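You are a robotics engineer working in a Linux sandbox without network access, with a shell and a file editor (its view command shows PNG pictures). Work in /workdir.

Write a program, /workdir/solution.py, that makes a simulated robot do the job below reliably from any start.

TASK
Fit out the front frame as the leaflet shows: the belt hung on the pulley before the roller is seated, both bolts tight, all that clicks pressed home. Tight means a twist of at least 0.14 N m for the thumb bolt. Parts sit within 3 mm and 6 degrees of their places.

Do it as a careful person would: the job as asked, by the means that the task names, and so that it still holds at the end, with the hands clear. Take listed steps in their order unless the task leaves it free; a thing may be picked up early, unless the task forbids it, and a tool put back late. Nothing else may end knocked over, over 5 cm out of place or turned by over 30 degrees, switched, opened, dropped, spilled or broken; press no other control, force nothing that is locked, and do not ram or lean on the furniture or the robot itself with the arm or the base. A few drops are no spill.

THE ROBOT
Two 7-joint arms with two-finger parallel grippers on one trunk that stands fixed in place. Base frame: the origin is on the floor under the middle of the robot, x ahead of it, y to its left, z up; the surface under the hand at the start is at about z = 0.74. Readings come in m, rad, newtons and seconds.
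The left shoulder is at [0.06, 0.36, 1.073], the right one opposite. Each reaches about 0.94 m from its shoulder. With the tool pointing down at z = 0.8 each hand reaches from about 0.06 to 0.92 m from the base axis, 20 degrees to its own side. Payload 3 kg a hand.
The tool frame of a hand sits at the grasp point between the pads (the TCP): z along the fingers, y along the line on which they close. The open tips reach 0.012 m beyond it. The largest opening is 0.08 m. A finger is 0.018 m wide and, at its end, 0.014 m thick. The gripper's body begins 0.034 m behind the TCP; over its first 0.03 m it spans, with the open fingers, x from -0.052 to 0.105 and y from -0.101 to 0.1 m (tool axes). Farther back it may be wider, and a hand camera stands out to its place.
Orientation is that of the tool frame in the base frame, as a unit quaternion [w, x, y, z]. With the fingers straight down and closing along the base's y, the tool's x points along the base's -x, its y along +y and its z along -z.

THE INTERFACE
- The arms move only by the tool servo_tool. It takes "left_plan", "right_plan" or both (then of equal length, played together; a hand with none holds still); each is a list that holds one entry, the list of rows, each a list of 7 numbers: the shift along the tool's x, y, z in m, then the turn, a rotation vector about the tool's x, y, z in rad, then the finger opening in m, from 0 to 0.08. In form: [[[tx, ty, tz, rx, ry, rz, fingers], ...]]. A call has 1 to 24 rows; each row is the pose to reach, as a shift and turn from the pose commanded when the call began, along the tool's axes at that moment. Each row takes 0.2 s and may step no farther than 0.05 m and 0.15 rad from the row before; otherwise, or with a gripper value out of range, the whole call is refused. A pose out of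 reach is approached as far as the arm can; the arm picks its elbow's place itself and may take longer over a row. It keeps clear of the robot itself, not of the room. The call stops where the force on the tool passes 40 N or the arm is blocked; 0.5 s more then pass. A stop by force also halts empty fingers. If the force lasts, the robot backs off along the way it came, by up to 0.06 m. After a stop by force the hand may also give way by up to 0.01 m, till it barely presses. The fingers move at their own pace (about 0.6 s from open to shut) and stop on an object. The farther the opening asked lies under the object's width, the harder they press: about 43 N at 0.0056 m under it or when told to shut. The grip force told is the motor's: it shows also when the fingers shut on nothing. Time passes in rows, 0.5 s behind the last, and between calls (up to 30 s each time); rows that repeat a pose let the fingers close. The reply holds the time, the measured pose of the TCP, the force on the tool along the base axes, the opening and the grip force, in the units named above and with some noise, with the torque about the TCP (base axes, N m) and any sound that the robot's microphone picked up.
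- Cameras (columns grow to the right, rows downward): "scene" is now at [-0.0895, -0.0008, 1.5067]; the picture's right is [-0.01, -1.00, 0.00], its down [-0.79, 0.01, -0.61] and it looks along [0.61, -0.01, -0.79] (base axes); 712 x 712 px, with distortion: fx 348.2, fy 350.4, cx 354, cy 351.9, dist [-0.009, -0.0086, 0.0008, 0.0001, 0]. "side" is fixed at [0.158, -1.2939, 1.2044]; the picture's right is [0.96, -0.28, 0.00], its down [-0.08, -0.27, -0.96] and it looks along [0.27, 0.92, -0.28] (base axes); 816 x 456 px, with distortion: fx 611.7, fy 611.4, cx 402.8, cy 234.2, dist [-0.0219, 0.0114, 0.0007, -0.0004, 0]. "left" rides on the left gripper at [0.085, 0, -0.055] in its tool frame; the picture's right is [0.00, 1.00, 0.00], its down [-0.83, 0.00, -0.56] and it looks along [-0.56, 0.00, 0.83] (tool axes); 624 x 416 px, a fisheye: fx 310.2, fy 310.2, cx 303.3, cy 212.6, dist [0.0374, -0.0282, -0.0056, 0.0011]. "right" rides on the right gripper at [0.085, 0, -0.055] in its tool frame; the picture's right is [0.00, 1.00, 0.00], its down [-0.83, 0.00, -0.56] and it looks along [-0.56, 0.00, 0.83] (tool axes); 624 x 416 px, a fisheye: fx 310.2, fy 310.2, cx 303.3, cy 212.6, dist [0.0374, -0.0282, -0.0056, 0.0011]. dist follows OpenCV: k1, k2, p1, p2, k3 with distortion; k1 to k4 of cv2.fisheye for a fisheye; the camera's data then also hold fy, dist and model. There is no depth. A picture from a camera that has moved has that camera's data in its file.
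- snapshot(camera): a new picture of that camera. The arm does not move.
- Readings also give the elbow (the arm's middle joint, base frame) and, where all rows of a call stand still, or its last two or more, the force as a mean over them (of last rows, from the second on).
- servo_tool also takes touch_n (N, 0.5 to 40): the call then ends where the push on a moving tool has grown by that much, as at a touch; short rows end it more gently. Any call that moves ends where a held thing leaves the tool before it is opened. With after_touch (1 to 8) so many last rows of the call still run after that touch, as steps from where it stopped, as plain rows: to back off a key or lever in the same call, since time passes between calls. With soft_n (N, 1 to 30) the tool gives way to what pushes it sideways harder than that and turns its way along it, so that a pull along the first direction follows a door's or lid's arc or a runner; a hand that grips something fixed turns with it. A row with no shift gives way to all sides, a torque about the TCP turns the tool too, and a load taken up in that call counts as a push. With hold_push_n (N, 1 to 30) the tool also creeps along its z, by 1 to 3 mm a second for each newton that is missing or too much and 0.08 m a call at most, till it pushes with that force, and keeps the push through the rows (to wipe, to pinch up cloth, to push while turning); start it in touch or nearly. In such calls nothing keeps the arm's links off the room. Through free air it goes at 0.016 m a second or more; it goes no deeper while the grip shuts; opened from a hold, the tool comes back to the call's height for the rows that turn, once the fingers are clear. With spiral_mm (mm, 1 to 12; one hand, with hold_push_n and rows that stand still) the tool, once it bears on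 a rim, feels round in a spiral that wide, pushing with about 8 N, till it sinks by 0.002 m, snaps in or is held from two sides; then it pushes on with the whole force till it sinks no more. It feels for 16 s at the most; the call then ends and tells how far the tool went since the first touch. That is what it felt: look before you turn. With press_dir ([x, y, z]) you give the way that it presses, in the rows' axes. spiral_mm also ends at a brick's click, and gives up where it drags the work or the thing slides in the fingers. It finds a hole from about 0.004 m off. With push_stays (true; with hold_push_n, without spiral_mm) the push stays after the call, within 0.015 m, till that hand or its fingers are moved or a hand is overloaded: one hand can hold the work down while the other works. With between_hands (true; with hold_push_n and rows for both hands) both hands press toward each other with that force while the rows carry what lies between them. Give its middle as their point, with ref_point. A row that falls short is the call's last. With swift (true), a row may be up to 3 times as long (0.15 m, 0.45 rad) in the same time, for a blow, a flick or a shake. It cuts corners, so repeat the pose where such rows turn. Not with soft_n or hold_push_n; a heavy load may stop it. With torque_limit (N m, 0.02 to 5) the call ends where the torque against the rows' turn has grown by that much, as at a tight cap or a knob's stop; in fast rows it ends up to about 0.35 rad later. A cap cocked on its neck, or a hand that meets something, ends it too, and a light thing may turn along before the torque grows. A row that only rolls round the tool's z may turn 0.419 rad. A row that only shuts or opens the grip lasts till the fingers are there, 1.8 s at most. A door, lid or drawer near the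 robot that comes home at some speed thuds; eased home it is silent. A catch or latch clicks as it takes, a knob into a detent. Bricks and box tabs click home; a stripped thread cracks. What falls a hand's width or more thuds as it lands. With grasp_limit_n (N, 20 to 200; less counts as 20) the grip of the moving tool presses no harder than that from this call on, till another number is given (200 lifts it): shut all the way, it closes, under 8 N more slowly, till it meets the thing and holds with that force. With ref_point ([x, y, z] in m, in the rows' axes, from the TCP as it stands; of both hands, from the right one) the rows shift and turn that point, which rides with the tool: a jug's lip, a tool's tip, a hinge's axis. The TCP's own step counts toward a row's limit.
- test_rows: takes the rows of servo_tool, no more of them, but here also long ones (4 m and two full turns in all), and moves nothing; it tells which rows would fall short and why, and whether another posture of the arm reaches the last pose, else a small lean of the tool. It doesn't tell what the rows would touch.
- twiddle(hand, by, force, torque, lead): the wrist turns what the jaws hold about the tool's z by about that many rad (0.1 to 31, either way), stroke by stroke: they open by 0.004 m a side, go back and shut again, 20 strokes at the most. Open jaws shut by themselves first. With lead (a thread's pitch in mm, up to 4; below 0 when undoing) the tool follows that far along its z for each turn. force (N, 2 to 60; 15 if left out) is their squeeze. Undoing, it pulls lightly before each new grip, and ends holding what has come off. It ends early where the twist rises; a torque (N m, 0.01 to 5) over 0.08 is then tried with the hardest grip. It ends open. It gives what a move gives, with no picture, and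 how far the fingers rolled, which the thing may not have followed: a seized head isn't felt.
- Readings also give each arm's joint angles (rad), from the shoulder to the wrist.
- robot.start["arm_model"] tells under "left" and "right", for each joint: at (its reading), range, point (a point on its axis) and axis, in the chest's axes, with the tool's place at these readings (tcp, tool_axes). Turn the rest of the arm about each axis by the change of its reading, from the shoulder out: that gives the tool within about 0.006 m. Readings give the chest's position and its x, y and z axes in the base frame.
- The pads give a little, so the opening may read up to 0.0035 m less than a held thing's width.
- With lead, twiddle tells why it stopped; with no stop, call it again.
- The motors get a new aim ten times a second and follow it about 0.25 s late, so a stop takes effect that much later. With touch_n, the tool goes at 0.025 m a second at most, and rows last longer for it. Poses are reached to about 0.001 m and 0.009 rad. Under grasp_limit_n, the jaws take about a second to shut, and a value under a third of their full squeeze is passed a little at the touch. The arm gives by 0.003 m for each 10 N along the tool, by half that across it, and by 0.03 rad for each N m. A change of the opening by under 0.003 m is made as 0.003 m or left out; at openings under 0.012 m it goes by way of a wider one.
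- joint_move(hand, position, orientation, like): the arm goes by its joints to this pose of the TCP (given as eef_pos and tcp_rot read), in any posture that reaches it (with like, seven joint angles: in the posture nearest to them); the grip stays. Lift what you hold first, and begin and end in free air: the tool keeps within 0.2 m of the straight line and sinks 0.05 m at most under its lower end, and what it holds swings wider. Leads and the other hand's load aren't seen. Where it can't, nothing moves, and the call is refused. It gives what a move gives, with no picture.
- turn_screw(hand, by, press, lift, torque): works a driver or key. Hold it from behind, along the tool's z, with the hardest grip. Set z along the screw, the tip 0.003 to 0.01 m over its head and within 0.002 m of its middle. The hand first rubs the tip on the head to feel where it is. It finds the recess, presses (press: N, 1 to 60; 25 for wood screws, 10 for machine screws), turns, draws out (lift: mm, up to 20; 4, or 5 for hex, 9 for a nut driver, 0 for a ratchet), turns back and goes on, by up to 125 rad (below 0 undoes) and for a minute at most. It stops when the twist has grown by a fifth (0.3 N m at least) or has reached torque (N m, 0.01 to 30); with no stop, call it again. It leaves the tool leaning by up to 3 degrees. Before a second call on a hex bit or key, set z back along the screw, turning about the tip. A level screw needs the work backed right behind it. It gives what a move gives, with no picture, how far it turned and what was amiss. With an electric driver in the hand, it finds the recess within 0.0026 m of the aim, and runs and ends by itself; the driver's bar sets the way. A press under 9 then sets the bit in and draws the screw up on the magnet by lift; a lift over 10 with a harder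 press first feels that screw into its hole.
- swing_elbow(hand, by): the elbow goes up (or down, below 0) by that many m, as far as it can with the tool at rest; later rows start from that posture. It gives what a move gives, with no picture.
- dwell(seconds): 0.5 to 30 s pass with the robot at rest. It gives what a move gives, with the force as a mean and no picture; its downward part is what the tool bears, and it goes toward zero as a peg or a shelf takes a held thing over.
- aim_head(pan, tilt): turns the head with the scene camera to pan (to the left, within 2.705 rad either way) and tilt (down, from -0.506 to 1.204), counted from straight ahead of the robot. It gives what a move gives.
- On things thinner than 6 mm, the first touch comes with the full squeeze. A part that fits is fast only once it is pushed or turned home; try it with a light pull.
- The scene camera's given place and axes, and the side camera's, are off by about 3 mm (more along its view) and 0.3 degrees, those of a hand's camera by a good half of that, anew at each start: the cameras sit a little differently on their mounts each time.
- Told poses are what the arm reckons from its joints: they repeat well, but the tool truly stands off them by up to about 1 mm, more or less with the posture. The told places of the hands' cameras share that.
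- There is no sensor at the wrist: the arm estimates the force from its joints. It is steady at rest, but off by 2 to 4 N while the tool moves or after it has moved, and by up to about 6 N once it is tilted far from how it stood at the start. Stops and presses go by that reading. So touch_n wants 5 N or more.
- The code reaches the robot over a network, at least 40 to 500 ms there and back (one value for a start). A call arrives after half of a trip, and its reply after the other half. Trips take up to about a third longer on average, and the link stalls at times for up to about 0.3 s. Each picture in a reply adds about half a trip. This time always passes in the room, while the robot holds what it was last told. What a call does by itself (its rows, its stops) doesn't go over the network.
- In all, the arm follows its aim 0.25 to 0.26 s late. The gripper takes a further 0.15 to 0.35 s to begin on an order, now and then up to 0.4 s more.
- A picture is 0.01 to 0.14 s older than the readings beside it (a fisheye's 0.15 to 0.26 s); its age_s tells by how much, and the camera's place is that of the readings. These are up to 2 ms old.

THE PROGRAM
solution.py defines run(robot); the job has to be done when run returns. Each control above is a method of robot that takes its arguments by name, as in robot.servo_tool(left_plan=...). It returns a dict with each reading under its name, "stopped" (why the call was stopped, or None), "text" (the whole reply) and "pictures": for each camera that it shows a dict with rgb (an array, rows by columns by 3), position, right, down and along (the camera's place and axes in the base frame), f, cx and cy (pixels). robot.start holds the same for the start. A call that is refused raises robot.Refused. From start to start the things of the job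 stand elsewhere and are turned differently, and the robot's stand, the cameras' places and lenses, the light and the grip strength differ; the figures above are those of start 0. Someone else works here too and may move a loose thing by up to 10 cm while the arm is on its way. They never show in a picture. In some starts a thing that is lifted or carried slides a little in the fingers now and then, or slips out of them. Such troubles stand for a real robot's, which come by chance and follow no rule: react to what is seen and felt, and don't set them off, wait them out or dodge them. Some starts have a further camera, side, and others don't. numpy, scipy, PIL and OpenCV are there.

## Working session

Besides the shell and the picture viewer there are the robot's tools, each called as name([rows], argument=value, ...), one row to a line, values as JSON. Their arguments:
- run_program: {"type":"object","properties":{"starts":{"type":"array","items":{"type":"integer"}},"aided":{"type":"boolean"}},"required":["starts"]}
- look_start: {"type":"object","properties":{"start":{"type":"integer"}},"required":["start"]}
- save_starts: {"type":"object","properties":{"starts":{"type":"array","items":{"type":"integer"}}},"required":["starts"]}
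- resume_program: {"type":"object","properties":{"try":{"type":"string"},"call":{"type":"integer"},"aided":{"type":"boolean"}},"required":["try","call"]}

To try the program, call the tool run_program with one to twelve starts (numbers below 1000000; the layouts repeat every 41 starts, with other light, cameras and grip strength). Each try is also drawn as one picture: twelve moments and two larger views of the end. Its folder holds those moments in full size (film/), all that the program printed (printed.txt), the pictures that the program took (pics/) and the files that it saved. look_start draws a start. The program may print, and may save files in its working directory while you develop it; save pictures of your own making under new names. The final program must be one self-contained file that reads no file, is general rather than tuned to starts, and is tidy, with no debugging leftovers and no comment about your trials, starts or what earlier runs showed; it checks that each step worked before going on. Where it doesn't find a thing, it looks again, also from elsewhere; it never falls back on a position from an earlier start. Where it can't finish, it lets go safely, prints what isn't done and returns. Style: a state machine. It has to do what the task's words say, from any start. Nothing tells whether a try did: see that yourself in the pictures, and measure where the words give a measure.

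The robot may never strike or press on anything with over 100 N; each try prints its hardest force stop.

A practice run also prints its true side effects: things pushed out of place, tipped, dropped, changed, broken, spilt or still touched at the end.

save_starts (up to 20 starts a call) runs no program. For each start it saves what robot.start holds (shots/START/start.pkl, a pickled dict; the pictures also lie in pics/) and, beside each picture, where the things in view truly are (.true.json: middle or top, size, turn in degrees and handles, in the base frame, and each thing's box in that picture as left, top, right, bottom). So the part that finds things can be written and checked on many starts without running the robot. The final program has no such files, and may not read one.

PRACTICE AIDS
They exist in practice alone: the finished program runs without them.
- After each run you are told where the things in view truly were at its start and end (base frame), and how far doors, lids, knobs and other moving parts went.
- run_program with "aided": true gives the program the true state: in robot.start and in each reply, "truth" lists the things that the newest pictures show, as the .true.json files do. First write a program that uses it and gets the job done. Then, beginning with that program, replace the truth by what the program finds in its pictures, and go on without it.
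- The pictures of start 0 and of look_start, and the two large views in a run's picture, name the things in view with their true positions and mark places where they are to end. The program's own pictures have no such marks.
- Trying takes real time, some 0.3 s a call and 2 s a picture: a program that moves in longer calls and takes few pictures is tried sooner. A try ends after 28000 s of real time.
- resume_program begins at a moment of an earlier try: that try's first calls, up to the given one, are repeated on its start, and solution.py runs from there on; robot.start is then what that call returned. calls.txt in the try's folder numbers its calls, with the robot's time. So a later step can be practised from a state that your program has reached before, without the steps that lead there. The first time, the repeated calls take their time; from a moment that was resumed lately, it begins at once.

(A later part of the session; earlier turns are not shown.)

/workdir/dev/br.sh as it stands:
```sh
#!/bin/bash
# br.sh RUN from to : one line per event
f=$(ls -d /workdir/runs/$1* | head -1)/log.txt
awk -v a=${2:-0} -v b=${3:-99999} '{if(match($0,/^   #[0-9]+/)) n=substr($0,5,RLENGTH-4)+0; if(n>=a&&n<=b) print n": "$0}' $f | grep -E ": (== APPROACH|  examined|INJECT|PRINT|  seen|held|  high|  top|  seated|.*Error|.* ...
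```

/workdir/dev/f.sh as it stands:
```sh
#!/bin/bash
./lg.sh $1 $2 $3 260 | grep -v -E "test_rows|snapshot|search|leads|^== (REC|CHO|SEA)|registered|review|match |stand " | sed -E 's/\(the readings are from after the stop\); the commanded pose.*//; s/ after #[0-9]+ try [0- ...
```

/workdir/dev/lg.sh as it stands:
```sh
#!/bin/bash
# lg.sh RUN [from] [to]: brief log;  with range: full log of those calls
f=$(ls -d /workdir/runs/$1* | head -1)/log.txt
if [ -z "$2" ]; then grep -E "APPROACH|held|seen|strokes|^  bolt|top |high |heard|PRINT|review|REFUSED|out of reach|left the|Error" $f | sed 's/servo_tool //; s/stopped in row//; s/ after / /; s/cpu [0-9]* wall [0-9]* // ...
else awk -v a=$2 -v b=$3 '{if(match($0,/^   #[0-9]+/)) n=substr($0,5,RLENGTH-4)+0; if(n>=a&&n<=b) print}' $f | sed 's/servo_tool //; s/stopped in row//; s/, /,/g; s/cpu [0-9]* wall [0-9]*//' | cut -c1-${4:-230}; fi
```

run_program(starts=[41,45,46,49,50,51,54,55,57,59], aided=true)

```text
start 41: the program ran to its end; ended at 1808 s after 629 calls; force stops 5, the hardest at 40 N; side effects: none; picture: runs/038_start41/film.png
truly, at the start (base frame, m): drive roller middle [0.313, -0.015, 0.813], turned -90.0 degrees; ribbed belt middle [0.323, -0.381, 0.744], turned -90.0 degrees; frame wheel middle [0.44, 0.39, 0.769], turned -90.0 degrees; motor pad middle [0.712, 0.386, 0.749], turned -82.0 degrees; frame wheel middle [0.44, -0.42, 0.769], turned -90.0 degrees; motor pad middle [0.604, -0.4, 0.749], turned -121.0 degrees; finned power module middle [0.3, 0.365, 0.755], turned -102.0 degrees; capacitor middle [0.378, 0.399, 0.758], turned -76.0 degrees; cord grommet middle [0.344, 0.2, 0.751], turned -29.0 degrees; wheel hood middle [0.448, 0.271, 0.754], turned -119.0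 degrees; deck cushion middle [0.521, 0.286, 0.747], turned -87.0 degrees; corner bumper middle [0.605, 0.255, 0.75], turned -64.0 degrees; thumb bolt middle [0.525, 0.39, 0.763], turned -90.0 degrees; wheel hood middle [0.431, -0.304, 0.754], turned -85.0 degrees; deck cushion middle [0.55, -0.296, 0.747], turned -86.0 degrees; corner bumper middle [0.699, -0.34, 0.75], turned -81.0 degrees
truly, at the end (base frame, m): drive roller middle [0.441, -0.015, 0.814], turned -90.0 degrees; ribbed belt middle [0.441, -0.179, 0.8], turned 1.0 degrees; frame wheel middle [0.54, 0.227, 0.785], turned -90.0 degrees; motor pad middle [0.548, -0.124, 0.783], turned -85.0 degrees; frame wheel middle [0.541, -0.256, 0.785], turned -90.0 degrees; motor pad middle [0.548, -0.055, 0.783], turned -116.0 degrees; finned power module middle [0.542, 0.116, 0.789], turned -90.0 degrees; capacitor middle [0.541, 0.015, 0.792], turned -121.0 degrees; cord grommet middle [0.6, -0.014, 0.809], turned 90.0 degrees; wheel hood middle [0.54, 0.226, 0.804], turned -90.0 degrees; deck cushion middle [0.398, 0.195, 0.817], turned 63.0 degrees; corner bumper middle [0.6, 0.183, 0.82], turned 124.0 degrees; thumb bolt middle [0.44, 0.195, 0.816], turned -119.0 degrees; wheel hood middle [0.54, -0.256, 0.804], turned -90.0 degrees; deck cushion middle [0.398, -0.225, 0.817], turned -56.0 degrees; corner bumper middle [0.6, -0.213, 0.82], turned -65.0 degrees
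[108] sensor, grasp: the hand met something on its way down
[380] belt, carry: stopped in row 7 (right hand): the held thing left the tool; the commanded pose is now the measured one
[628] All parts are fitted.
calls 629 clock 1808.1 wall 1943 cpu 215

start 45: the program ran to its end; ended at 1845 s after 600 calls; force stops 3, the hardest at 40 N; side effects: none; picture: runs/038_start45/film.png
truly, at the start (base frame, m): drive roller middle [0.313, -0.015, 0.813], turned -90.0 degrees; ribbed belt middle [0.305, -0.385, 0.744], turned -86.0 degrees; frame wheel middle [0.44, 0.39, 0.769], turned -90.0 degrees; motor pad middle [0.576, 0.354, 0.749], turned -126.0 degrees; frame wheel middle [0.44, -0.42, 0.769], turned -90.0 degrees; motor pad middle [0.584, -0.398, 0.749], turned -83.0 degrees; finned power module middle [0.307, 0.357, 0.755], turned -95.0 degrees; capacitor middle [0.372, 0.39, 0.758], turned -100.0 degrees; cord grommet middle [0.386, 0.292, 0.751], turned -15.0 degrees; wheel hood middle [0.45, 0.322, 0.754], turned -90.0 degrees; deck cushion middle [0.484, 0.25, 0.747], turned -54.0 degrees; corner bumper middle [0.607, 0.289, 0.75], turned -69.0 degrees; thumb bolt middle [0.525, 0.39, 0.763], turned -90.0 degrees; wheel hood middle [0.453, -0.344, 0.754], turned -109.0 degrees; deck cushion middle [0.515, -0.284, 0.747], turned -53.0 degrees; corner bumper middle [0.671, -0.356, 0.75], turned -109.0 degrees
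truly, at the end (base frame, m): drive roller middle [0.441, -0.015, 0.814], turned -90.0 degrees; ribbed belt middle [0.441, -0.179, 0.8], turned 0.0 degrees; frame wheel middle [0.54, 0.225, 0.785], turned -90.0 degrees; motor pad middle [0.548, -0.125, 0.783], turned -109.0 degrees; frame wheel middle [0.541, -0.256, 0.785], turned -90.0 degrees; motor pad middle [0.548, -0.055, 0.783], turned -39.0 degrees; finned power module middle [0.542, 0.116, 0.789], turned -90.0 degrees; capacitor middle [0.542, 0.015, 0.792], turned 166.0 degrees; cord grommet middle [0.6, -0.015, 0.809], turned 90.0 degrees; wheel hood middle [0.54, 0.226, 0.804], turned -90.0 degrees; deck cushion middle [0.398, 0.195, 0.817], turned -160.0 degrees; corner bumper middle [0.6, 0.183, 0.82], turned -114.0 degrees; thumb bolt middle [0.44, 0.195, 0.816], turned -120.0 degrees; wheel hood middle [0.54, -0.256, 0.804], turned -90.0 degrees; deck cushion middle [0.398, -0.225, 0.817], turned 4.0 degrees; corner bumper middle [0.6, -0.213, 0.82], turned -65.0 degrees
[45] capacitor, grasp: the fingers closed to 0 mm
[276] switch, examine: the arm fell short
[599] All parts are fitted.
calls 600 clock 1844.9 wall 2030 cpu 326

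start 46: the program ran to its end; ended at 1663 s after 557 calls; force stops 0; side effects: none; picture: runs/038_start46/film.png
truly, at the start (base frame, m): drive roller middle [0.313, -0.015, 0.813], turned -90.0 degrees; ribbed belt middle [0.312, -0.397, 0.744], turned -101.0 degrees; frame wheel middle [0.44, 0.39, 0.769], turned -90.0 degrees; motor pad middle [0.615, 0.257, 0.749], turned -86.0 degrees; frame wheel middle [0.44, -0.42, 0.769], turned -90.0 degrees; motor pad middle [0.604, -0.363, 0.749], turned -55.0 degrees; finned power module middle [0.31, 0.361, 0.755], turned -92.0 degrees; capacitor middle [0.371, 0.375, 0.758], turned -106.0 degrees; cord grommet middle [0.355, 0.215, 0.751], turned -34.0 degrees; wheel hood middle [0.457, 0.303, 0.754], turned -133.0 degrees; deck cushion middle [0.56, 0.266, 0.747], turned -101.0 degrees; corner bumper middle [0.704, 0.224, 0.75], turned -75.0 degrees; thumb bolt middle [0.525, 0.39, 0.763], turned -90.0 degrees; wheel hood middle [0.454, -0.32, 0.754], turned -103.0 degrees; deck cushion middle [0.616, -0.295, 0.747], turned -107.0 degrees; corner bumper middle [0.727, -0.303, 0.75], turned -114.0 degrees
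truly, at the end (base frame, m): drive roller middle [0.441, -0.015, 0.814], turned -90.0 degrees; ribbed belt middle [0.441, -0.178, 0.8], turned 1.0 degrees; frame wheel middle [0.54, 0.226, 0.785], turned -90.0 degrees; motor pad middle [0.548, -0.055, 0.783], turned 19.0 degrees; frame wheel middle [0.541, -0.256, 0.785], turned -90.0 degrees; motor pad middle [0.548, -0.125, 0.783], turned -79.0 degrees; finned power module middle [0.542, 0.116, 0.789], turned -90.0 degrees; capacitor middle [0.542, 0.015, 0.792], turned -151.0 degrees; cord grommet middle [0.6, -0.015, 0.809], turned -90.0 degrees; wheel hood middle [0.54, 0.226, 0.804], turned -90.0 degrees; deck cushion middle [0.398, 0.195, 0.817], turned 34.0 degrees; corner bumper middle [0.6, 0.183, 0.82], turned -125.0 degrees; thumb bolt middle [0.44, 0.195, 0.816], turned -119.0 degrees; wheel hood middle [0.54, -0.256, 0.804], turned -90.0 degrees; deck cushion middle [0.398, -0.225, 0.817], turned 176.0 degrees; corner bumper middle [0.6, -0.213, 0.82], turned -101.0 degrees
[67] motor pad, grasp: the fingers closed to 21 mm
[196] cord grommet, lower: it does not sink into its seat
[556] All parts are fitted.
calls 557 clock 1662.8 wall 1764 cpu 143

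start 49: the program ran to its end; ended at 1699 s after 527 calls; force stops 3, the hardest at 40 N; side effects: none; picture: runs/038_start49/film.png
truly, at the start (base frame, m): drive roller middle [0.313, -0.015, 0.813], turned -90.0 degrees; ribbed belt middle [0.323, -0.424, 0.744], turned -92.0 degrees; frame wheel middle [0.44, 0.39, 0.769], turned -90.0 degrees; motor pad middle [0.647, 0.393, 0.749], turned -83.0 degrees; frame wheel middle [0.44, -0.42, 0.769], turned -90.0 degrees; motor pad middle [0.573, -0.438, 0.749], turned -105.0 degrees; finned power module middle [0.299, 0.363, 0.755], turned -77.0 degrees; capacitor middle [0.373, 0.36, 0.758], turned -99.0 degrees; cord grommet middle [0.345, 0.211, 0.751], turned -17.0 degrees; wheel hood middle [0.471, 0.274, 0.754], turned -100.0 degrees; deck cushion middle [0.55, 0.278, 0.747], turned -87.0 degrees; corner bumper middle [0.656, 0.305, 0.75], turned -101.0 degrees; thumb bolt middle [0.525, 0.39, 0.763], turned -90.0 degrees; wheel hood middle [0.433, -0.34, 0.754], turned -107.0 degrees; deck cushion middle [0.592, -0.293, 0.747], turned -118.0 degrees; corner bumper middle [0.643, -0.348, 0.75], turned -110.0 degrees
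truly, at the end (base frame, m): drive roller middle [0.44, -0.015, 0.814], turned -90.0 degrees; ribbed belt middle [0.441, -0.178, 0.8], turned 0.0 degrees; frame wheel middle [0.541, 0.226, 0.785], turned -90.0 degrees; motor pad middle [0.548, -0.125, 0.783], turned -87.0 degrees; frame wheel middle [0.541, -0.255, 0.785], turned -90.0 degrees; motor pad middle [0.548, -0.055, 0.783], turned -93.0 degrees; finned power module middle [0.542, 0.116, 0.789], turned -90.0 degrees; capacitor middle [0.542, 0.015, 0.792], turned -158.0 degrees; cord grommet middle [0.6, -0.015, 0.809], turned 90.0 degrees; wheel hood middle [0.54, 0.226, 0.804], turned 90.0 degrees; deck cushion middle [0.398, 0.195, 0.817], turned 58.0 degrees; corner bumper middle [0.6, 0.183, 0.82], turned -129.0 degrees; thumb bolt middle [0.44, 0.195, 0.816], turned -120.0 degrees; wheel hood middle [0.54, -0.256, 0.804], turned -90.0 degrees; deck cushion middle [0.398, -0.225, 0.817], turned -103.0 degrees; corner bumper middle [0.6, -0.213, 0.82], turned -141.0 degrees
[129] breaker, grasp: the fingers closed to 0 mm
[526] All parts are fitted.
calls 527 clock 1698.9 wall 1693 cpu 116

start 50: the program ran to its end; ended at 1710 s after 527 calls; force stops 2, the hardest at 40 N; side effects: none; picture: runs/038_start50/film.png
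truly, at the start (base frame, m): drive roller middle [0.313, -0.015, 0.813], turned -90.0 degrees; ribbed belt middle [0.314, -0.401, 0.744], turned -104.0 degrees; frame wheel middle [0.44, 0.39, 0.769], turned -90.0 degrees; motor pad middle [0.728, 0.378, 0.749], turned -69.0 degrees; frame wheel middle [0.44, -0.42, 0.769], turned -90.0 degrees; motor pad middle [0.68, -0.304, 0.749], turned -72.0 degrees; finned power module middle [0.293, 0.371, 0.755], turned -81.0 degrees; capacitor middle [0.374, 0.366, 0.758], turned -74.0 degrees; cord grommet middle [0.383, 0.263, 0.751], turned -15.0 degrees; wheel hood middle [0.459, 0.281, 0.754], turned -79.0 degrees; deck cushion middle [0.527, 0.302, 0.747], turned -106.0 degrees; corner bumper middle [0.586, 0.326, 0.75], turned -110.0 degrees; thumb bolt middle [0.525, 0.39, 0.763], turned -90.0 degrees; wheel hood middle [0.436, -0.302, 0.754], turned -64.0 degrees; deck cushion middle [0.555, -0.273, 0.747], turned -97.0 degrees; corner bumper middle [0.597, -0.358, 0.75], turned -107.0 degrees
truly, at the end (base frame, m): drive roller middle [0.44, -0.015, 0.814], turned -90.0 degrees; ribbed belt middle [0.44, -0.178, 0.8], turned 0.0 degrees; frame wheel middle [0.54, 0.227, 0.785], turned -90.0 degrees; motor pad middle [0.548, -0.125, 0.783], turned -157.0 degrees; frame wheel middle [0.54, -0.256, 0.785], turned -90.0 degrees; motor pad middle [0.548, -0.055, 0.783], turned 48.0 degrees; finned power module middle [0.542, 0.116, 0.789], turned -90.0 degrees; capacitor middle [0.543, 0.016, 0.792], turned -134.0 degrees; cord grommet middle [0.6, -0.014, 0.809], turned -90.0 degrees; wheel hood middle [0.54, 0.226, 0.804], turned -90.0 degrees; deck cushion middle [0.398, 0.195, 0.817], turned -137.0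 degrees; corner bumper middle [0.6, 0.183, 0.82], turned -123.0 degrees; thumb bolt middle [0.44, 0.195, 0.816], turned -120.0 degrees; wheel hood middle [0.54, -0.256, 0.804], turned -90.0 degrees; deck cushion middle [0.398, -0.225, 0.817], turned -93.0 degrees; corner bumper middle [0.6, -0.213, 0.82], turned -137.0 degrees
[30] power module, carry: stopped in row 6 (right hand): the held thing left the tool; the commanded pose is now the measured one
[90] motor pad, carry: stopped in row 21 (right hand): the held thing left the tool; the commanded pose is now the measured one
[526] All parts are fitted.
calls 527 clock 1710.2 wall 1823 cpu 144

start 51: the program ran to its end; ended at 1605 s after 578 calls; force stops 2, the hardest at 40 N; side effects: none; picture: runs/038_start51/film.png
truly, at the start (base frame, m): drive roller middle [0.313, -0.015, 0.813], turned -90.0 degrees; ribbed belt middle [0.327, -0.42, 0.744], turned -81.0 degrees; frame wheel middle [0.44, 0.39, 0.769], turned -90.0 degrees; motor pad middle [0.694, 0.354, 0.749], turned -77.0 degrees; frame wheel middle [0.44, -0.42, 0.769], turned -90.0 degrees; motor pad middle [0.686, -0.395, 0.749], turned -60.0 degrees; finned power module middle [0.317, 0.348, 0.755], turned -94.0 degrees; capacitor middle [0.383, 0.342, 0.758], turned -82.0 degrees; cord grommet middle [0.364, 0.249, 0.751], turned -15.0 degrees; wheel hood middle [0.464, 0.288, 0.754], turned -88.0 degrees; deck cushion middle [0.62, 0.328, 0.747], turned -126.0 degrees; corner bumper middle [0.676, 0.277, 0.75], turned -68.0 degrees; thumb bolt middle [0.525, 0.39, 0.763], turned -90.0 degrees; wheel hood middle [0.441, -0.324, 0.754], turned -95.0 degrees; deck cushion middle [0.545, -0.281, 0.747], turned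 -84.0 degrees; corner bumper middle [0.619, -0.353, 0.75], turned -88.0 degrees
truly, at the end (base frame, m): drive roller middle [0.44, -0.015, 0.814], turned -90.0 degrees; ribbed belt middle [0.439, -0.177, 0.8], turned 0.0 degrees; frame wheel middle [0.539, 0.226, 0.785], turned 90.0 degrees; motor pad middle [0.548, -0.125, 0.783], turned -82.0 degrees; frame wheel middle [0.54, -0.256, 0.785], turned -90.0 degrees; motor pad middle [0.548, -0.055, 0.783], turned -61.0 degrees; finned power module middle [0.542, 0.116, 0.789], turned -90.0 degrees; capacitor middle [0.542, 0.015, 0.792], turned -156.0 degrees; cord grommet middle [0.6, -0.015, 0.809], turned 90.0 degrees; wheel hood middle [0.54, 0.226, 0.804], turned -90.0 degrees; deck cushion middle [0.398, 0.195, 0.817], turned -163.0 degrees; corner bumper middle [0.6, 0.183, 0.82], turned -114.0 degrees; thumb bolt middle [0.44, 0.195, 0.816], turned -119.0 degrees; wheel hood middle [0.54, -0.256, 0.804], turned -90.0 degrees; deck cushion middle [0.398, -0.225, 0.817], turned -21.0 degrees; corner bumper middle [0.6, -0.213, 0.82], turned -118.0 degrees
[577] All parts are fitted.
calls 578 clock 1605.0 wall 1735 cpu 140

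start 54: the program ran to its end; ended at 1561 s after 552 calls; force stops 1, the hardest at 40 N; side effects: none; picture: runs/038_start54/film.png
truly, at the start (base frame, m): drive roller middle [0.413, -0.015, 0.813], turned -90.0 degrees; ribbed belt middle [0.433, -0.379, 0.744], turned -93.0 degrees; frame wheel middle [0.54, 0.39, 0.769], turned -90.0 degrees; motor pad middle [0.755, 0.408, 0.749], turned -97.0 degrees; frame wheel middle [0.54, -0.42, 0.769], turned -90.0 degrees; motor pad middle [0.72, -0.296, 0.749], turned -52.0 degrees; finned power module middle [0.386, 0.369, 0.755], turned -90.0 degrees; capacitor middle [0.473, 0.378, 0.758], turned -67.0 degrees; cord grommet middle [0.397, 0.187, 0.751], turned -10.0 degrees; wheel hood middle [0.562, 0.275, 0.754], turned -118.0 degrees; deck cushion middle [0.686, 0.341, 0.747], turned -97.0 degrees; corner bumper middle [0.686, 0.28, 0.75], turned -82.0 degrees; thumb bolt middle [0.625, 0.39, 0.763], turned -90.0 degrees; wheel hood middle [0.555, -0.293, 0.754], turned -70.0 degrees; deck cushion middle [0.634, -0.354, 0.747], turned -59.0 degrees; corner bumper middle [0.807, -0.333, 0.75], turned -67.0 degrees
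truly, at the end (base frame, m): drive roller middle [0.54, -0.015, 0.814], turned -90.0 degrees; ribbed belt middle [0.54, -0.178, 0.8], turned 1.0 degrees; frame wheel middle [0.639, 0.226, 0.785], turned -90.0 degrees; motor pad middle [0.648, -0.124, 0.783], turned -103.0 degrees; frame wheel middle [0.64, -0.256, 0.785], turned -90.0 degrees; motor pad middle [0.648, -0.055, 0.783], turned -128.0 degrees; finned power module middle [0.641, 0.116, 0.789], turned -90.0 degrees; capacitor middle [0.642, 0.016, 0.792], turned -141.0 degrees; cord grommet middle [0.7, -0.015, 0.809], turned -90.0 degrees; wheel hood middle [0.64, 0.226, 0.804], turned -90.0 degrees; deck cushion middle [0.498, 0.195, 0.817], turned -156.0 degrees; corner bumper middle [0.7, 0.183, 0.82], turned 102.0 degrees; thumb bolt middle [0.54, 0.195, 0.816], turned -120.0 degrees; wheel hood middle [0.64, -0.256, 0.804], turned -90.0 degrees; deck cushion middle [0.498, -0.225, 0.817], turned -89.0 degrees; corner bumper middle [0.7, -0.213, 0.82], turned -55.0 degrees
[86] motor pad, grasp: the fingers closed to 21 mm
[204] switch, carry: stopped in row 6 (right hand): the held thing left the tool; the commanded pose is now the measured one
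[241] wheel, carry: it has slid too far in the fingers
[382] thumb bolt, carry: stopped in row 6 (right hand): the held thing left the tool; the commanded pose is now the measured one
[551] All parts are fitted.
calls 552 clock 1560.5 wall 1678 cpu 141

start 55: the program ran to its end; ended at 1415 s after 488 calls; force stops 2, the hardest at 40 N; side effects: none; picture: runs/038_start55/film.png
truly, at the start (base frame, m): drive roller middle [0.313, -0.015, 0.813], turned -90.0 degrees; ribbed belt middle [0.322, -0.387, 0.744], turned -97.0 degrees; frame wheel middle [0.44, 0.39, 0.769], turned -90.0 degrees; motor pad middle [0.648, 0.399, 0.749], turned -121.0 degrees; frame wheel middle [0.44, -0.42, 0.769], turned -90.0 degrees; motor pad middle [0.586, -0.437, 0.749], turned -82.0 degrees; finned power module middle [0.319, 0.368, 0.755], turned -90.0 degrees; capacitor middle [0.377, 0.412, 0.758], turned -76.0 degrees; cord grommet middle [0.363, 0.258, 0.751], turned -17.0 degrees; wheel hood middle [0.47, 0.285, 0.754], turned -101.0 degrees; deck cushion middle [0.609, 0.273, 0.747], turned -123.0 degrees; corner bumper middle [0.537, 0.243, 0.75], turned -95.0 degrees; thumb bolt middle [0.525, 0.39, 0.763], turned -90.0 degrees; wheel hood middle [0.445, -0.313, 0.754], turned -83.0 degrees; deck cushion middle [0.6, -0.348, 0.747], turned -65.0 degrees; corner bumper middle [0.607, -0.28, 0.75], turned -122.0 degrees
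truly, at the end (base frame, m): drive roller middle [0.44, -0.015, 0.814], turned -90.0 degrees; ribbed belt middle [0.44, -0.18, 0.8], turned 0.0 degrees; frame wheel middle [0.54, 0.226, 0.785], turned -90.0 degrees; motor pad middle [0.548, -0.124, 0.783], turned -122.0 degrees; frame wheel middle [0.541, -0.256, 0.785], turned -90.0 degrees; motor pad middle [0.548, -0.055, 0.783], turned -82.0 degrees; finned power module middle [0.542, 0.116, 0.789], turned -90.0 degrees; capacitor middle [0.542, 0.015, 0.792], turned -166.0 degrees; cord grommet middle [0.6, -0.015, 0.809], turned -90.0 degrees; wheel hood middle [0.54, 0.226, 0.804], turned 91.0 degrees; deck cushion middle [0.398, 0.195, 0.817], turned -136.0 degrees; corner bumper middle [0.6, 0.183, 0.82], turned -116.0 degrees; thumb bolt middle [0.44, 0.195, 0.816], turned -117.0 degrees; wheel hood middle [0.54, -0.256, 0.804], turned -90.0 degrees; deck cushion middle [0.398, -0.225, 0.817], turned -111.0 degrees; corner bumper middle [0.6, -0.213, 0.82], turned -34.0 degrees
[167] switch, lower: it does not sink into its seat
[487] All parts are fitted.
calls 488 clock 1414.8 wall 1510 cpu 95

start 57: the program ran to its end; ended at 1498 s after 547 calls; force stops 3, the hardest at 40 N; side effects: none; picture: runs/038_start57/film.png
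truly, at the start (base frame, m): drive roller middle [0.313, -0.015, 0.813], turned -90.0 degrees; ribbed belt middle [0.337, -0.403, 0.744], turned -77.0 degrees; frame wheel middle [0.44, 0.39, 0.769], turned -90.0 degrees; motor pad middle [0.601, 0.28, 0.749], turned -77.0 degrees; frame wheel middle [0.44, -0.42, 0.769], turned -90.0 degrees; motor pad middle [0.619, -0.389, 0.749], turned -64.0 degrees; finned power module middle [0.284, 0.343, 0.755], turned -87.0 degrees; capacitor middle [0.348, 0.347, 0.758], turned -91.0 degrees; cord grommet middle [0.407, 0.324, 0.751], turned 4.0 degrees; wheel hood middle [0.445, 0.256, 0.754], turned -105.0 degrees; deck cushion middle [0.543, 0.309, 0.747], turned -91.0 degrees; corner bumper middle [0.691, 0.288, 0.75], turned -107.0 degrees; thumb bolt middle [0.525, 0.39, 0.763], turned -90.0 degrees; wheel hood middle [0.416, -0.29, 0.754], turned -78.0 degrees; deck cushion middle [0.448, -0.362, 0.747], turned -73.0 degrees; corner bumper middle [0.585, -0.316, 0.75], turned -86.0 degrees
truly, at the end (base frame, m): drive roller middle [0.44, -0.015, 0.814], turned -90.0 degrees; ribbed belt middle [0.44, -0.178, 0.8], turned 0.0 degrees; frame wheel middle [0.54, 0.225, 0.785], turned -90.0 degrees; motor pad middle [0.548, -0.055, 0.783], turned 6.0 degrees; frame wheel middle [0.541, -0.256, 0.785], turned -90.0 degrees; motor pad middle [0.548, -0.125, 0.783], turned -94.0 degrees; finned power module middle [0.542, 0.116, 0.789], turned -90.0 degrees; capacitor middle [0.543, 0.015, 0.792], turned -91.0 degrees; cord grommet middle [0.6, -0.015, 0.809], turned 90.0 degrees; wheel hood middle [0.54, 0.226, 0.804], turned -90.0 degrees; deck cushion middle [0.398, 0.195, 0.817], turned -121.0 degrees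; corner bumper middle [0.6, 0.183, 0.82], turned -122.0 degrees; thumb bolt middle [0.44, 0.195, 0.816], turned -120.0 degrees; wheel hood middle [0.54, -0.256, 0.804], turned -89.0 degrees; deck cushion middle [0.398, -0.225, 0.817], turned -90.0 degrees; corner bumper middle [0.6, -0.213, 0.82], turned 5.0 degrees
[134] sensor, carry: stopped in row 5 (left hand): the held thing left the tool; the commanded pose is now the measured one
[240] switch, carry: stopped in row 6 (right hand): the held thing left the tool; the commanded pose is now the measured one
[546] All parts are fitted.
calls 547 clock 1497.5 wall 1610 cpu 132

start 59: the program ran to its end; ended at 1493 s after 524 calls; force stops 1, the hardest at 40 N; side effects: none; picture: runs/038_start59/film.png
truly, at the start (base frame, m): drive roller middle [0.513, -0.015, 0.813], turned -90.0 degrees; ribbed belt middle [0.532, -0.412, 0.744], turned -90.0 degrees; frame wheel middle [0.64, 0.39, 0.769], turned -90.0 degrees; motor pad middle [0.901, 0.394, 0.749], turned -86.0 degrees; frame wheel middle [0.64, -0.42, 0.769], turned -90.0 degrees; motor pad middle [0.856, -0.361, 0.749], turned -57.0 degrees; finned power module middle [0.506, 0.372, 0.755], turned -92.0 degrees; capacitor middle [0.57, 0.409, 0.758], turned -90.0 degrees; cord grommet middle [0.488, 0.185, 0.751], turned 23.0 degrees; wheel hood middle [0.662, 0.279, 0.754], turned -134.0 degrees; deck cushion middle [0.734, 0.291, 0.747], turned -90.0 degrees; corner bumper middle [0.914, 0.227, 0.75], turned -127.0 degrees; thumb bolt middle [0.725, 0.39, 0.763], turned -90.0 degrees; wheel hood middle [0.66, -0.31, 0.754], turned -80.0 degrees; deck cushion middle [0.669, -0.364, 0.747], turned -90.0 degrees; corner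 bumper middle [0.795, -0.292, 0.75], turned -83.0 degrees
truly, at the end (base frame, m): drive roller middle [0.64, -0.016, 0.814], turned -90.0 degrees; ribbed belt middle [0.64, -0.179, 0.8], turned 0.0 degrees; frame wheel middle [0.741, 0.226, 0.785], turned -90.0 degrees; motor pad middle [0.748, -0.125, 0.783], turned -115.0 degrees; frame wheel middle [0.74, -0.256, 0.785], turned -90.0 degrees; motor pad middle [0.748, -0.055, 0.783], turned -26.0 degrees; finned power module middle [0.742, 0.115, 0.789], turned -90.0 degrees; capacitor middle [0.742, 0.015, 0.792], turned -105.0 degrees; cord grommet middle [0.8, -0.015, 0.809], turned 90.0 degrees; wheel hood middle [0.74, 0.226, 0.804], turned -90.0 degrees; deck cushion middle [0.598, 0.195, 0.817], turned 61.0 degrees; corner bumper middle [0.8, 0.183, 0.82], turned -65.0 degrees; thumb bolt middle [0.64, 0.195, 0.816], turned -120.0 degrees; wheel hood middle [0.74, -0.256, 0.804], turned -90.0 degrees; deck cushion middle [0.598, -0.225, 0.817], turned -97.0 degrees; corner bumper middle [0.8, -0.213, 0.82], turned -125.0 degrees
[523] All parts are fitted.
calls 524 clock 1492.8 wall 1559 cpu 127
```

```bash
cd /workdir/dev; cat tw.sh; for s in 41 45 46 49 50 51 54 55 57 59; do echo -n "$s: "; awk '/^== TIGHTEN/{printf " |"} /^  twist/{t[++n]=$2} /^== PRESS thumb/{printf " n=%d %s %s %s %s",n,t[n-3],t[n-2],t[n-1],t[n]; n=0} /^== [A-Z]+ /{k=$3} /heard/{h[k]++} END{printf "  heard:"; for(k in h) printf " %s=%d",k,h[k]; print ""}' ../runs/038_start$s/log.txt; done
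```

```text
#!/bin/bash
for f in /workdir/runs/$1*/log.txt; do grep -E "twist|== TIGHTEN" $f | awk '/twist/{printf "%d ",$2*100;next}{printf "| "}END{print ""}'; done
41:  | n=14 0.02 -0.03 0.32 0.42 | n=14 0.07 -0.01 0.41 0.44  heard: switch=1 bumper=2 breaker=1 sensor=1 hood=2 cushion=2
45:  | n=15 -0.02 0.23 0.21 0.20 | n=15 0.01 0.26 0.23 0.23  heard: switch=1 bumper=2 breaker=1 sensor=1 hood=2 cushion=2
46:  | n=14 0.01 0.02 0.24 0.32 | n=14 -0.06 0.01 0.43 0.20  heard: switch=1 bumper=2 breaker=1 sensor=1 hood=2 cushion=2
49:  | n=15 0.02 0.24 0.20 0.23 | n=15 0.17 0.23 0.23 0.30  heard: switch=1 bumper=2 breaker=1 sensor=1 hood=2 cushion=2
50:  | n=14 0.09 0.07 0.22 0.22 | n=15 0.00 0.23 0.24 0.24  heard: switch=1 bumper=2 breaker=1 sensor=1 hood=2 cushion=2
51:  | n=21 0.09 -0.07 0.30 0.28 | n=15 0.09 0.26 0.26 0.19  heard: switch=1 bumper=2 breaker=1 sensor=1 hood=2 cushion=2
54:  | n=16 0.12 0.16 0.16 0.14 | n=16 0.20 0.20 0.00 0.22  heard: switch=1 bumper=2 breaker=1 sensor=1 hood=2 cushion=2
55:  | n=14 0.04 -0.02 0.30 0.26 | n=15 0.02 0.02 0.38 0.37  heard: switch=1 bumper=2 breaker=1 sensor=1 hood=2 cushion=2
57:  | n=15 0.03 0.26 0.25 0.21 | n=15 0.02 0.24 0.28 0.25  heard: switch=1 bumper=2 breaker=1 sensor=1 hood=2 cushion=2
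59:  | n=14 -0.02 0.01 0.34 0.32 | n=14 0.02 -0.08 0.37 0.27  heard: switch=1 bumper=2 breaker=1 sensor=1 hood=2 cushion=2
```

View /workdir/runs/038_start55/film.png

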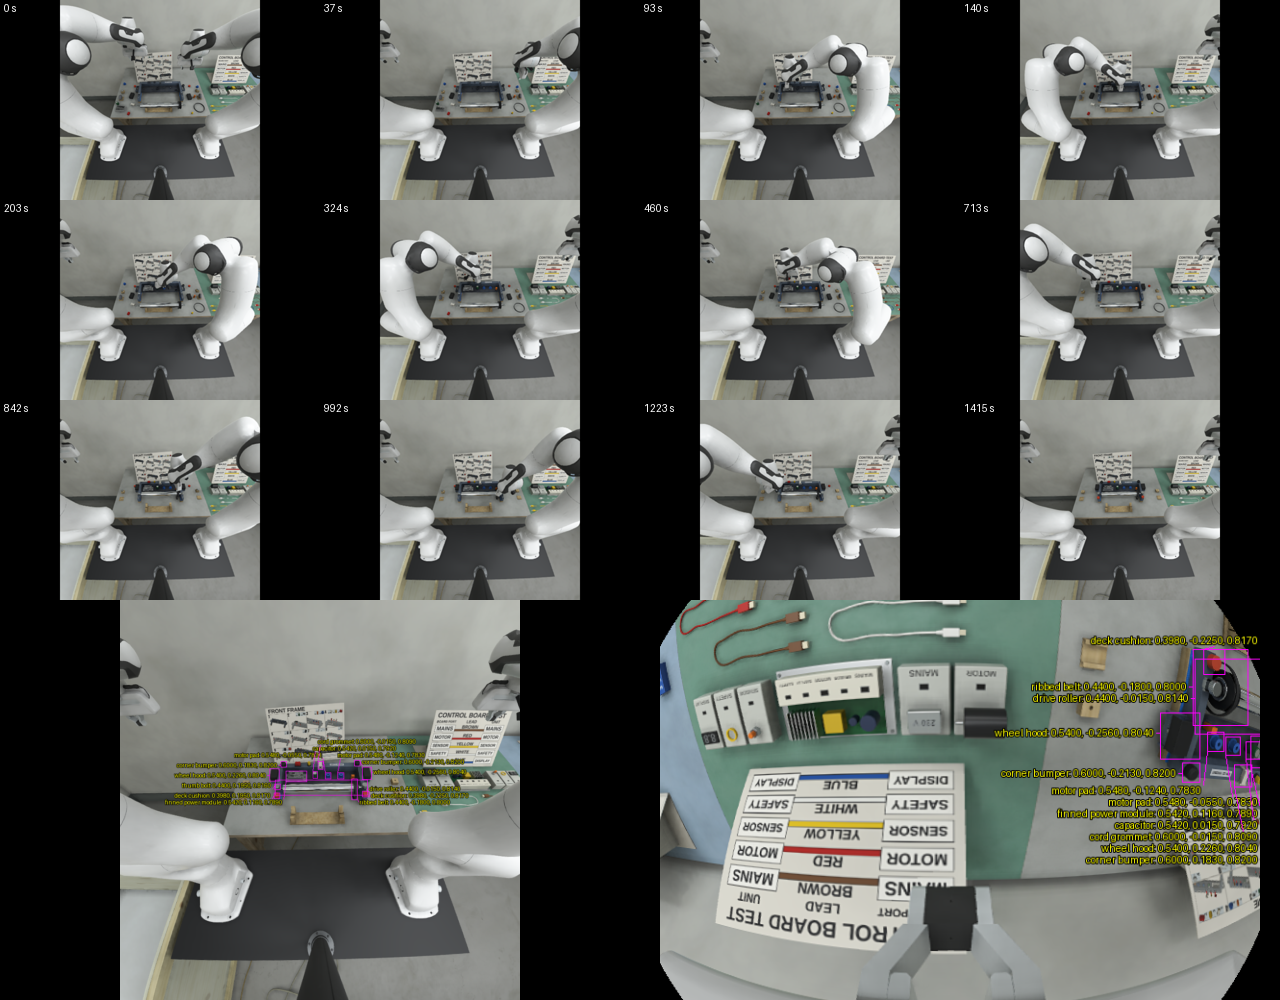

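```bash
cd /workdir/dev; for f in ../runs/03[0-8]*/log.txt; do awk -v f=$(basename $(dirname $f)) '/^== TIGHTEN/{n=0} /rows=24 t=/{if(match($0,/g=[0-9]+/)) g=substr($0,RSTART+2,RLENGTH-2); side=$3; if(match($0,/p=\[[^]]*\]/)) p=substr($0,RSTART+2,RLENGTH-2)} /^  twist/{t[++n]=$2} /^== PRESS thumb/{if(n>3) printf "g=%s %s %s n=%d %s %s %s %s\n",g,f,substr(side,1,1),n,t[n-3],t[n-2],t[n-1],t[n]; n=0}' $f; done | sort | sed 's/_start/_/' | head -44 | paste - - ; ./tw.sh 038_start54; ./tw.sh 038_start51; ./f.sh 038_start54 436 446 130
```

```text
g=24 038_51 r n=21 0.09 -0.07 0.30 0.28	g=25 038_51 l n=15 0.09 0.26 0.26 0.19
g=26 032_26 l n=18 0.16 0.08 0.13 0.20	g=26 032_26 r n=15 0.06 0.20 0.25 0.20
g=27 032_22 l n=16 0.15 0.23 0.15 0.22	g=27 032_22 r n=19 0.12 0.22 0.11 0.15
g=27 032_22 r n=24 0.09 0.19 0.03 0.00	g=27 032_22 r n=24 0.10 0.11 0.09 0.12
g=27 034_22 r n=15 0.04 0.16 0.09 0.29	g=27 035_31 l n=15 0.04 0.14 0.25 0.21
g=27 037_39 l n=15 0.01 0.22 0.23 0.18	g=27 037_39 r n=16 0.18 0.23 0.22 0.22
g=28 031_21 l n=16 0.16 0.12 0.02 0.16	g=28 031_21 r n=15 0.01 0.27 0.07 0.21
g=28 032_28 l n=16 0.21 0.15 0.19 0.19	g=28 034_22 l n=15 0.02 0.23 0.21 0.26
g=28 035_33 l n=15 0.00 0.28 0.22 0.28	g=28 035_33 r n=14 0.03 0.00 0.34 0.28
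g=28 035_37 l n=14 0.08 0.01 0.28 0.32	g=28 035_37 r n=15 -0.02 0.40 0.25 0.25
g=28 037_47 r n=15 0.02 0.19 0.22 0.32	g=28 038_45 l n=15 0.01 0.26 0.23 0.23
g=28 038_45 r n=15 -0.02 0.23 0.21 0.20	g=29 032_24 l n=24 0.11 0.09 0.17 0.04
g=29 032_24 l n=4 0.11 0.17 0.17 0.18	g=29 032_24 r n=16 0.15 0.18 0.15 0.21
g=29 032_28 r n=15 0.02 0.08 0.23 0.25	g=29 037_47 l n=19 0.06 0.25 0.28 0.34
g=29 037_53 l n=16 0.21 0.00 0.22 0.18	g=29 037_53 r n=15 -0.02 0.31 0.21 0.23
g=30 032_23 r n=24 0.11 0.15 0.10 0.15	g=31 032_23 l n=17 0.17 0.06 0.20 0.15
g=31 035_34 l n=16 0.14 0.19 0.17 0.20	g=31 035_34 r n=17 0.10 0.15 0.13 0.19
g=31 035_36 l n=15 0.00 0.24 0.22 0.24	g=31 035_36 r n=16 0.14 0.16 0.29 0.26
g=31 036_36 r n=15 0.07 0.09 0.26 0.31	g=31 038_50 r n=14 0.09 0.07 0.22 0.22
g=32 038_50 l n=15 0.00 0.23 0.24 0.24	g=32 038_59 l n=14 0.02 -0.08 0.37 0.27
g=32 038_59 r n=14 -0.02 0.01 0.34 0.32	g=33 038_46 l n=14 -0.06 0.01 0.43 0.20
g=33 038_46 r n=14 0.01 0.02 0.24 0.32	g=33 038_57 l n=15 0.02 0.24 0.28 0.25
| -6 2 -1 1 -3 4 0 1 2 7 2 -1 12 16 16 14 | 4 3 -2 9 2 2 5 -1 0 -1 4 4 20 20 0 22 
| 8 -13 20 -9 12 0 -4 7 -2 7 2 -6 -8 6 -3 10 0 9 -7 30 28 | 4 11 4 -4 2 3 -2 2 21 -9 -7 9 26 26 19 
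#436 right r24 p=[-60.4,-211,96.9] F=[3,-1,1] w=23.6 g=42 
#437 right r6 p=[-60.7,-211,96.8] F=[0,0,1] w=31.6 g=0 
twist 0.16
#438 right r24 p=[-60.4,-210.9,97] F=[1,0,1] w=23.6 g=42 
#439 right r6 p=[-60.4,-210.9,97] F=[0,0,1] w=31.6 g=0 
twist 0.14
#440 right r8 p=[-60.8,-210.9,146.2] F=[-1,1,0] w=31.6 g=0 
== PRESS thumb bolt 
#441 right r4 p=[-60.2,-210,134.4] F=[-1,1,1] w=0 g=28 
#442 right r21 tn8 p=[-59.9,-209.9,108.2] F=[-1,-2,3] w=0 g=29  16: TOUCH
top -0.44
top -0.44
#443 right r8 p=[-59.7,-210.1,148.6] F=[0,0,1] w=0 g=28 
== ADVANCE thumb bolt 
#444 right r16 p=[-101.1,-623.8,402.1] F=[0,0,1] w=0 g=29 
== APPROACH thumb bolt  | left cost 0.05 piece [24.9,405.3,2.7,-0,-0,0] hold [-0,0,41,0,-0,0] open 36 way 2 
#446 left r14 p=[24.6,405.8,113.3] F=[-2,0,-2] w=79.8 g=0 
```

```bash
cd /workdir/dev; ./f.sh 038_start46 188 204 150; ./f.sh 038_start55 160 176 150; ./br.sh 038_start41 100 150 200; ./br.sh 038_start45 225 310 200
```

```text
#188 right r24 p=[35.1,142.4,127.8] F=[0,0,1] w=16.3 g=33 
#189 right r14 p=[98.9,-0.3,108] F=[0,-1,0] w=16.3 g=33 
TRUE cord grommet [100,0,94] yaw -90 tilt 0
held 2.30 [-2,-0.3,0.1] 2.32 [-2.3,-0.1,0.3] 2.32 [-2.3,-0.1,0.3]
== LOWER cord grommet 
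#191 right r4 p=[96.9,-1.3,101.3] F=[0,-1,0] w=16.3 g=33 
#192 right r14 tn8 p=[97.1,-1,94.7] F=[1,-1,1] w=16.3 g=33  7: TOUCH
high 11.01
#193 right r8 hold_push_n=12 spiral_mm=4 p=[88.3,-4.3,94.8] F=[6,-5,8] w=16.3 g=32 the right tool went since the first touch: [-0.0087,-0.0031,0.0001]
#194 right r5 p=[95.6,1.4,97.5] F=[-1,-1,-1] w=16.3 g=33 
#195 right r13 tn8 p=[96.1,1.2,94.9] F=[1,-1,0] w=16.3 g=33  5: TOUCH
high 11.21
#196 right r8 hold_push_n=12 spiral_mm=7 p=[84.9,1.6,94.6] F=[3,-7,9] w=16.3 g=33 the right tool went since the first touch: [-0.0114,-0.0002,-0.0003]
PRINT cord grommet,lower: it does not sink into its seat
== CARRY cord grommet 
#197 right r8 p=[95.4,2,129.6] F=[1,-1,-1] w=16.3 g=33 
#198 right r24 p=[278.5,-343.7,259.4] F=[0,0,0] w=16.3 g=33 
#199 right r14 p=[287.9,-415.8,47.6] F=[0,0,1] w=16.3 g=33 
TRUE cord grommet [288,-416,34] yaw -130 tilt 0
held 1.99 [-0.1,0.1,-0.1] 1.98 [-0.8,0.8,-0.2] 1.98 [-0.8,0.8,-0.2]
== LOWER cord grommet 
#201 right r4 p=[289.3,-416.7,41.8] F=[1,-2,-1] w=16.3 g=33 
#202 right r14 tn8 p=[288.8,-416,25] F=[1,-1,2] w=16.3 g=33  12: TOUCH
== RELEASE cord grommet 
#203 right r6 p=[288.8,-415.9,25] F=[1,-1,2] w=30.4 g=0 
#204 right r9 p=[288.9,-415.8,75.2] F=[1,-2,-2] w=30.4 g=0 
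== EXAMINE cord grommet 

#160 right r5 p=[99.9,120.2,109.4] F=[1,0,0] w=27 g=45 
held 1.48 [-0.3,0,-1.6] 1.44 [-0.9,-0.1,0.7] 1.55 [2.1,-2,-4.8]
== LOWER switch 
#162 right r4 p=[99.6,120.7,104.1] F=[0,0,0] w=27 g=43 
#163 right r12 tn8 p=[100,120.8,96.4] F=[1,0,1] w=27 g=44  7: TOUCH
high 5.36
#164 right r8 hold_push_n=12 spiral_mm=4 p=[95.7,110.5,96.5] F=[6,-1,5] w=27 g=44 the right tool went since the first touch: [-0.0042,-0.0101,0.0001]
#165 right r5 p=[97.8,120,100.4] F=[2,1,0] w=27 g=44 
#166 right r10 tn8 p=[99.1,120.8,96.3] F=[2,2,2] w=27 g=44  7: TOUCH
high 5.26
#167 right r8 hold_push_n=12 spiral_mm=7 p=[97,117.9,95.8] F=[-2,5,8] w=27 g=44 the right tool went since the first touch: [-0.002,-0.0025,-0.0003]
PRINT switch,lower: it does not sink into its seat
== CARRY switch 
#168 right r8 p=[101,118.1,137.7] F=[0,0,1] w=27 g=44 
#169 right r24 p=[245.9,-204.4,287] F=[2,0,0] w=27 g=44 
#170 right r18 p=[254.5,-344.5,39.4] F=[2,1,0] w=27 g=44 
held 1.61 [-0.8,-0.1,-0.6] 1.72 [-0.4,-1,0.6] 1.72 [-0.4,-1,0.6]
== LOWER switch 
#172 right r4 p=[255,-343.2,33.5] F=[0,0,0] w=27 g=44 
#173 right r12 tn8 p=[255.9,-343.7,19.1] F=[3,0,5] w=27 g=44 
== RELEASE switch 
#174 right r6 p=[255.8,-343.8,19.3] F=[2,0,0] w=40.1 g=0 
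#175 right r9 p=[255,-343.9,71] F=[2,2,-1] w=40.1 g=0 
== EXAMINE switch 

 top 0.13; top -0.37;
105: > sensor try 1 | left cost 6.76 [-26.5,-161.3,-0.1] hold [0,-4.9,50.8,11.8,-11.8,89.4] open 17.50 way 2 aside seen [0.1,0,0,0,0,-1.3] 1.76 1.00;
108: PRINT sensor,grasp: the hand met something on its way down
121: examined sensor [ -26. -162. 21.] tilt 0.06 1.65 1.00
124: > sensor try 3 | right cost 9.73 [-26.4,-161.6,-0.3] hold [5.4,0,41.3,0,15,0] open 28.90 way 2 aside seen [-0.3,0.1,0,0,0,-1.5] 1.80 1.00; held 1.79 [0.5,0.1,-0.5] 1.80 [-0.7,1,0] 1.80 [-0.7,1,0]
146: examined sensor [ 310. -417. 20.] tilt 0.01 1.76 1.00
147: > sensor try 4 | right cost 3.61 [309.9,-417.2,-0.5] hold [-0.5,0,34.4,0,-10,0] open 28.00 way 2  seen [-0.1,0,0,0,0,-1.3] 1.83 1.00;


241: > switch try 2 | right cost 7.73 [-180,222.4,0.1] hold [-2.1,0,21.8,0,-10,0] open 44.73 way 2 aside seen [0.1,0.5,-0.1,0,0,-1] 1.34 1.00; held 0.92 [-0.6,-0.1,0] 0.94 [0.4,-0.9,0.1] 0.99 [1.9,-3.
276: PRINT switch,examine: the arm fell short
291: examined switch [-193. 321. 10.] tilt 0.00 1.48 1.00
292: > switch try 4 | right cost 1.20 [-193.4,321.5,0] hold [-0.5,0,22.4,0,-10,0] open 40.00 way 2  seen [0.2,-0.4,0,0,0,-0.3] 1.54 1.00; held 1.35 [-0.9,-0.1,-0.6] 1.34 [-3,1.9,0.1] 1.37 [-0.6,-0.1,-
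309: > wheel try 1 | left cost 0.40 [-59.6,404,4.3] hold [0,0,53,0,0,0] open 30.00 way 2 
```

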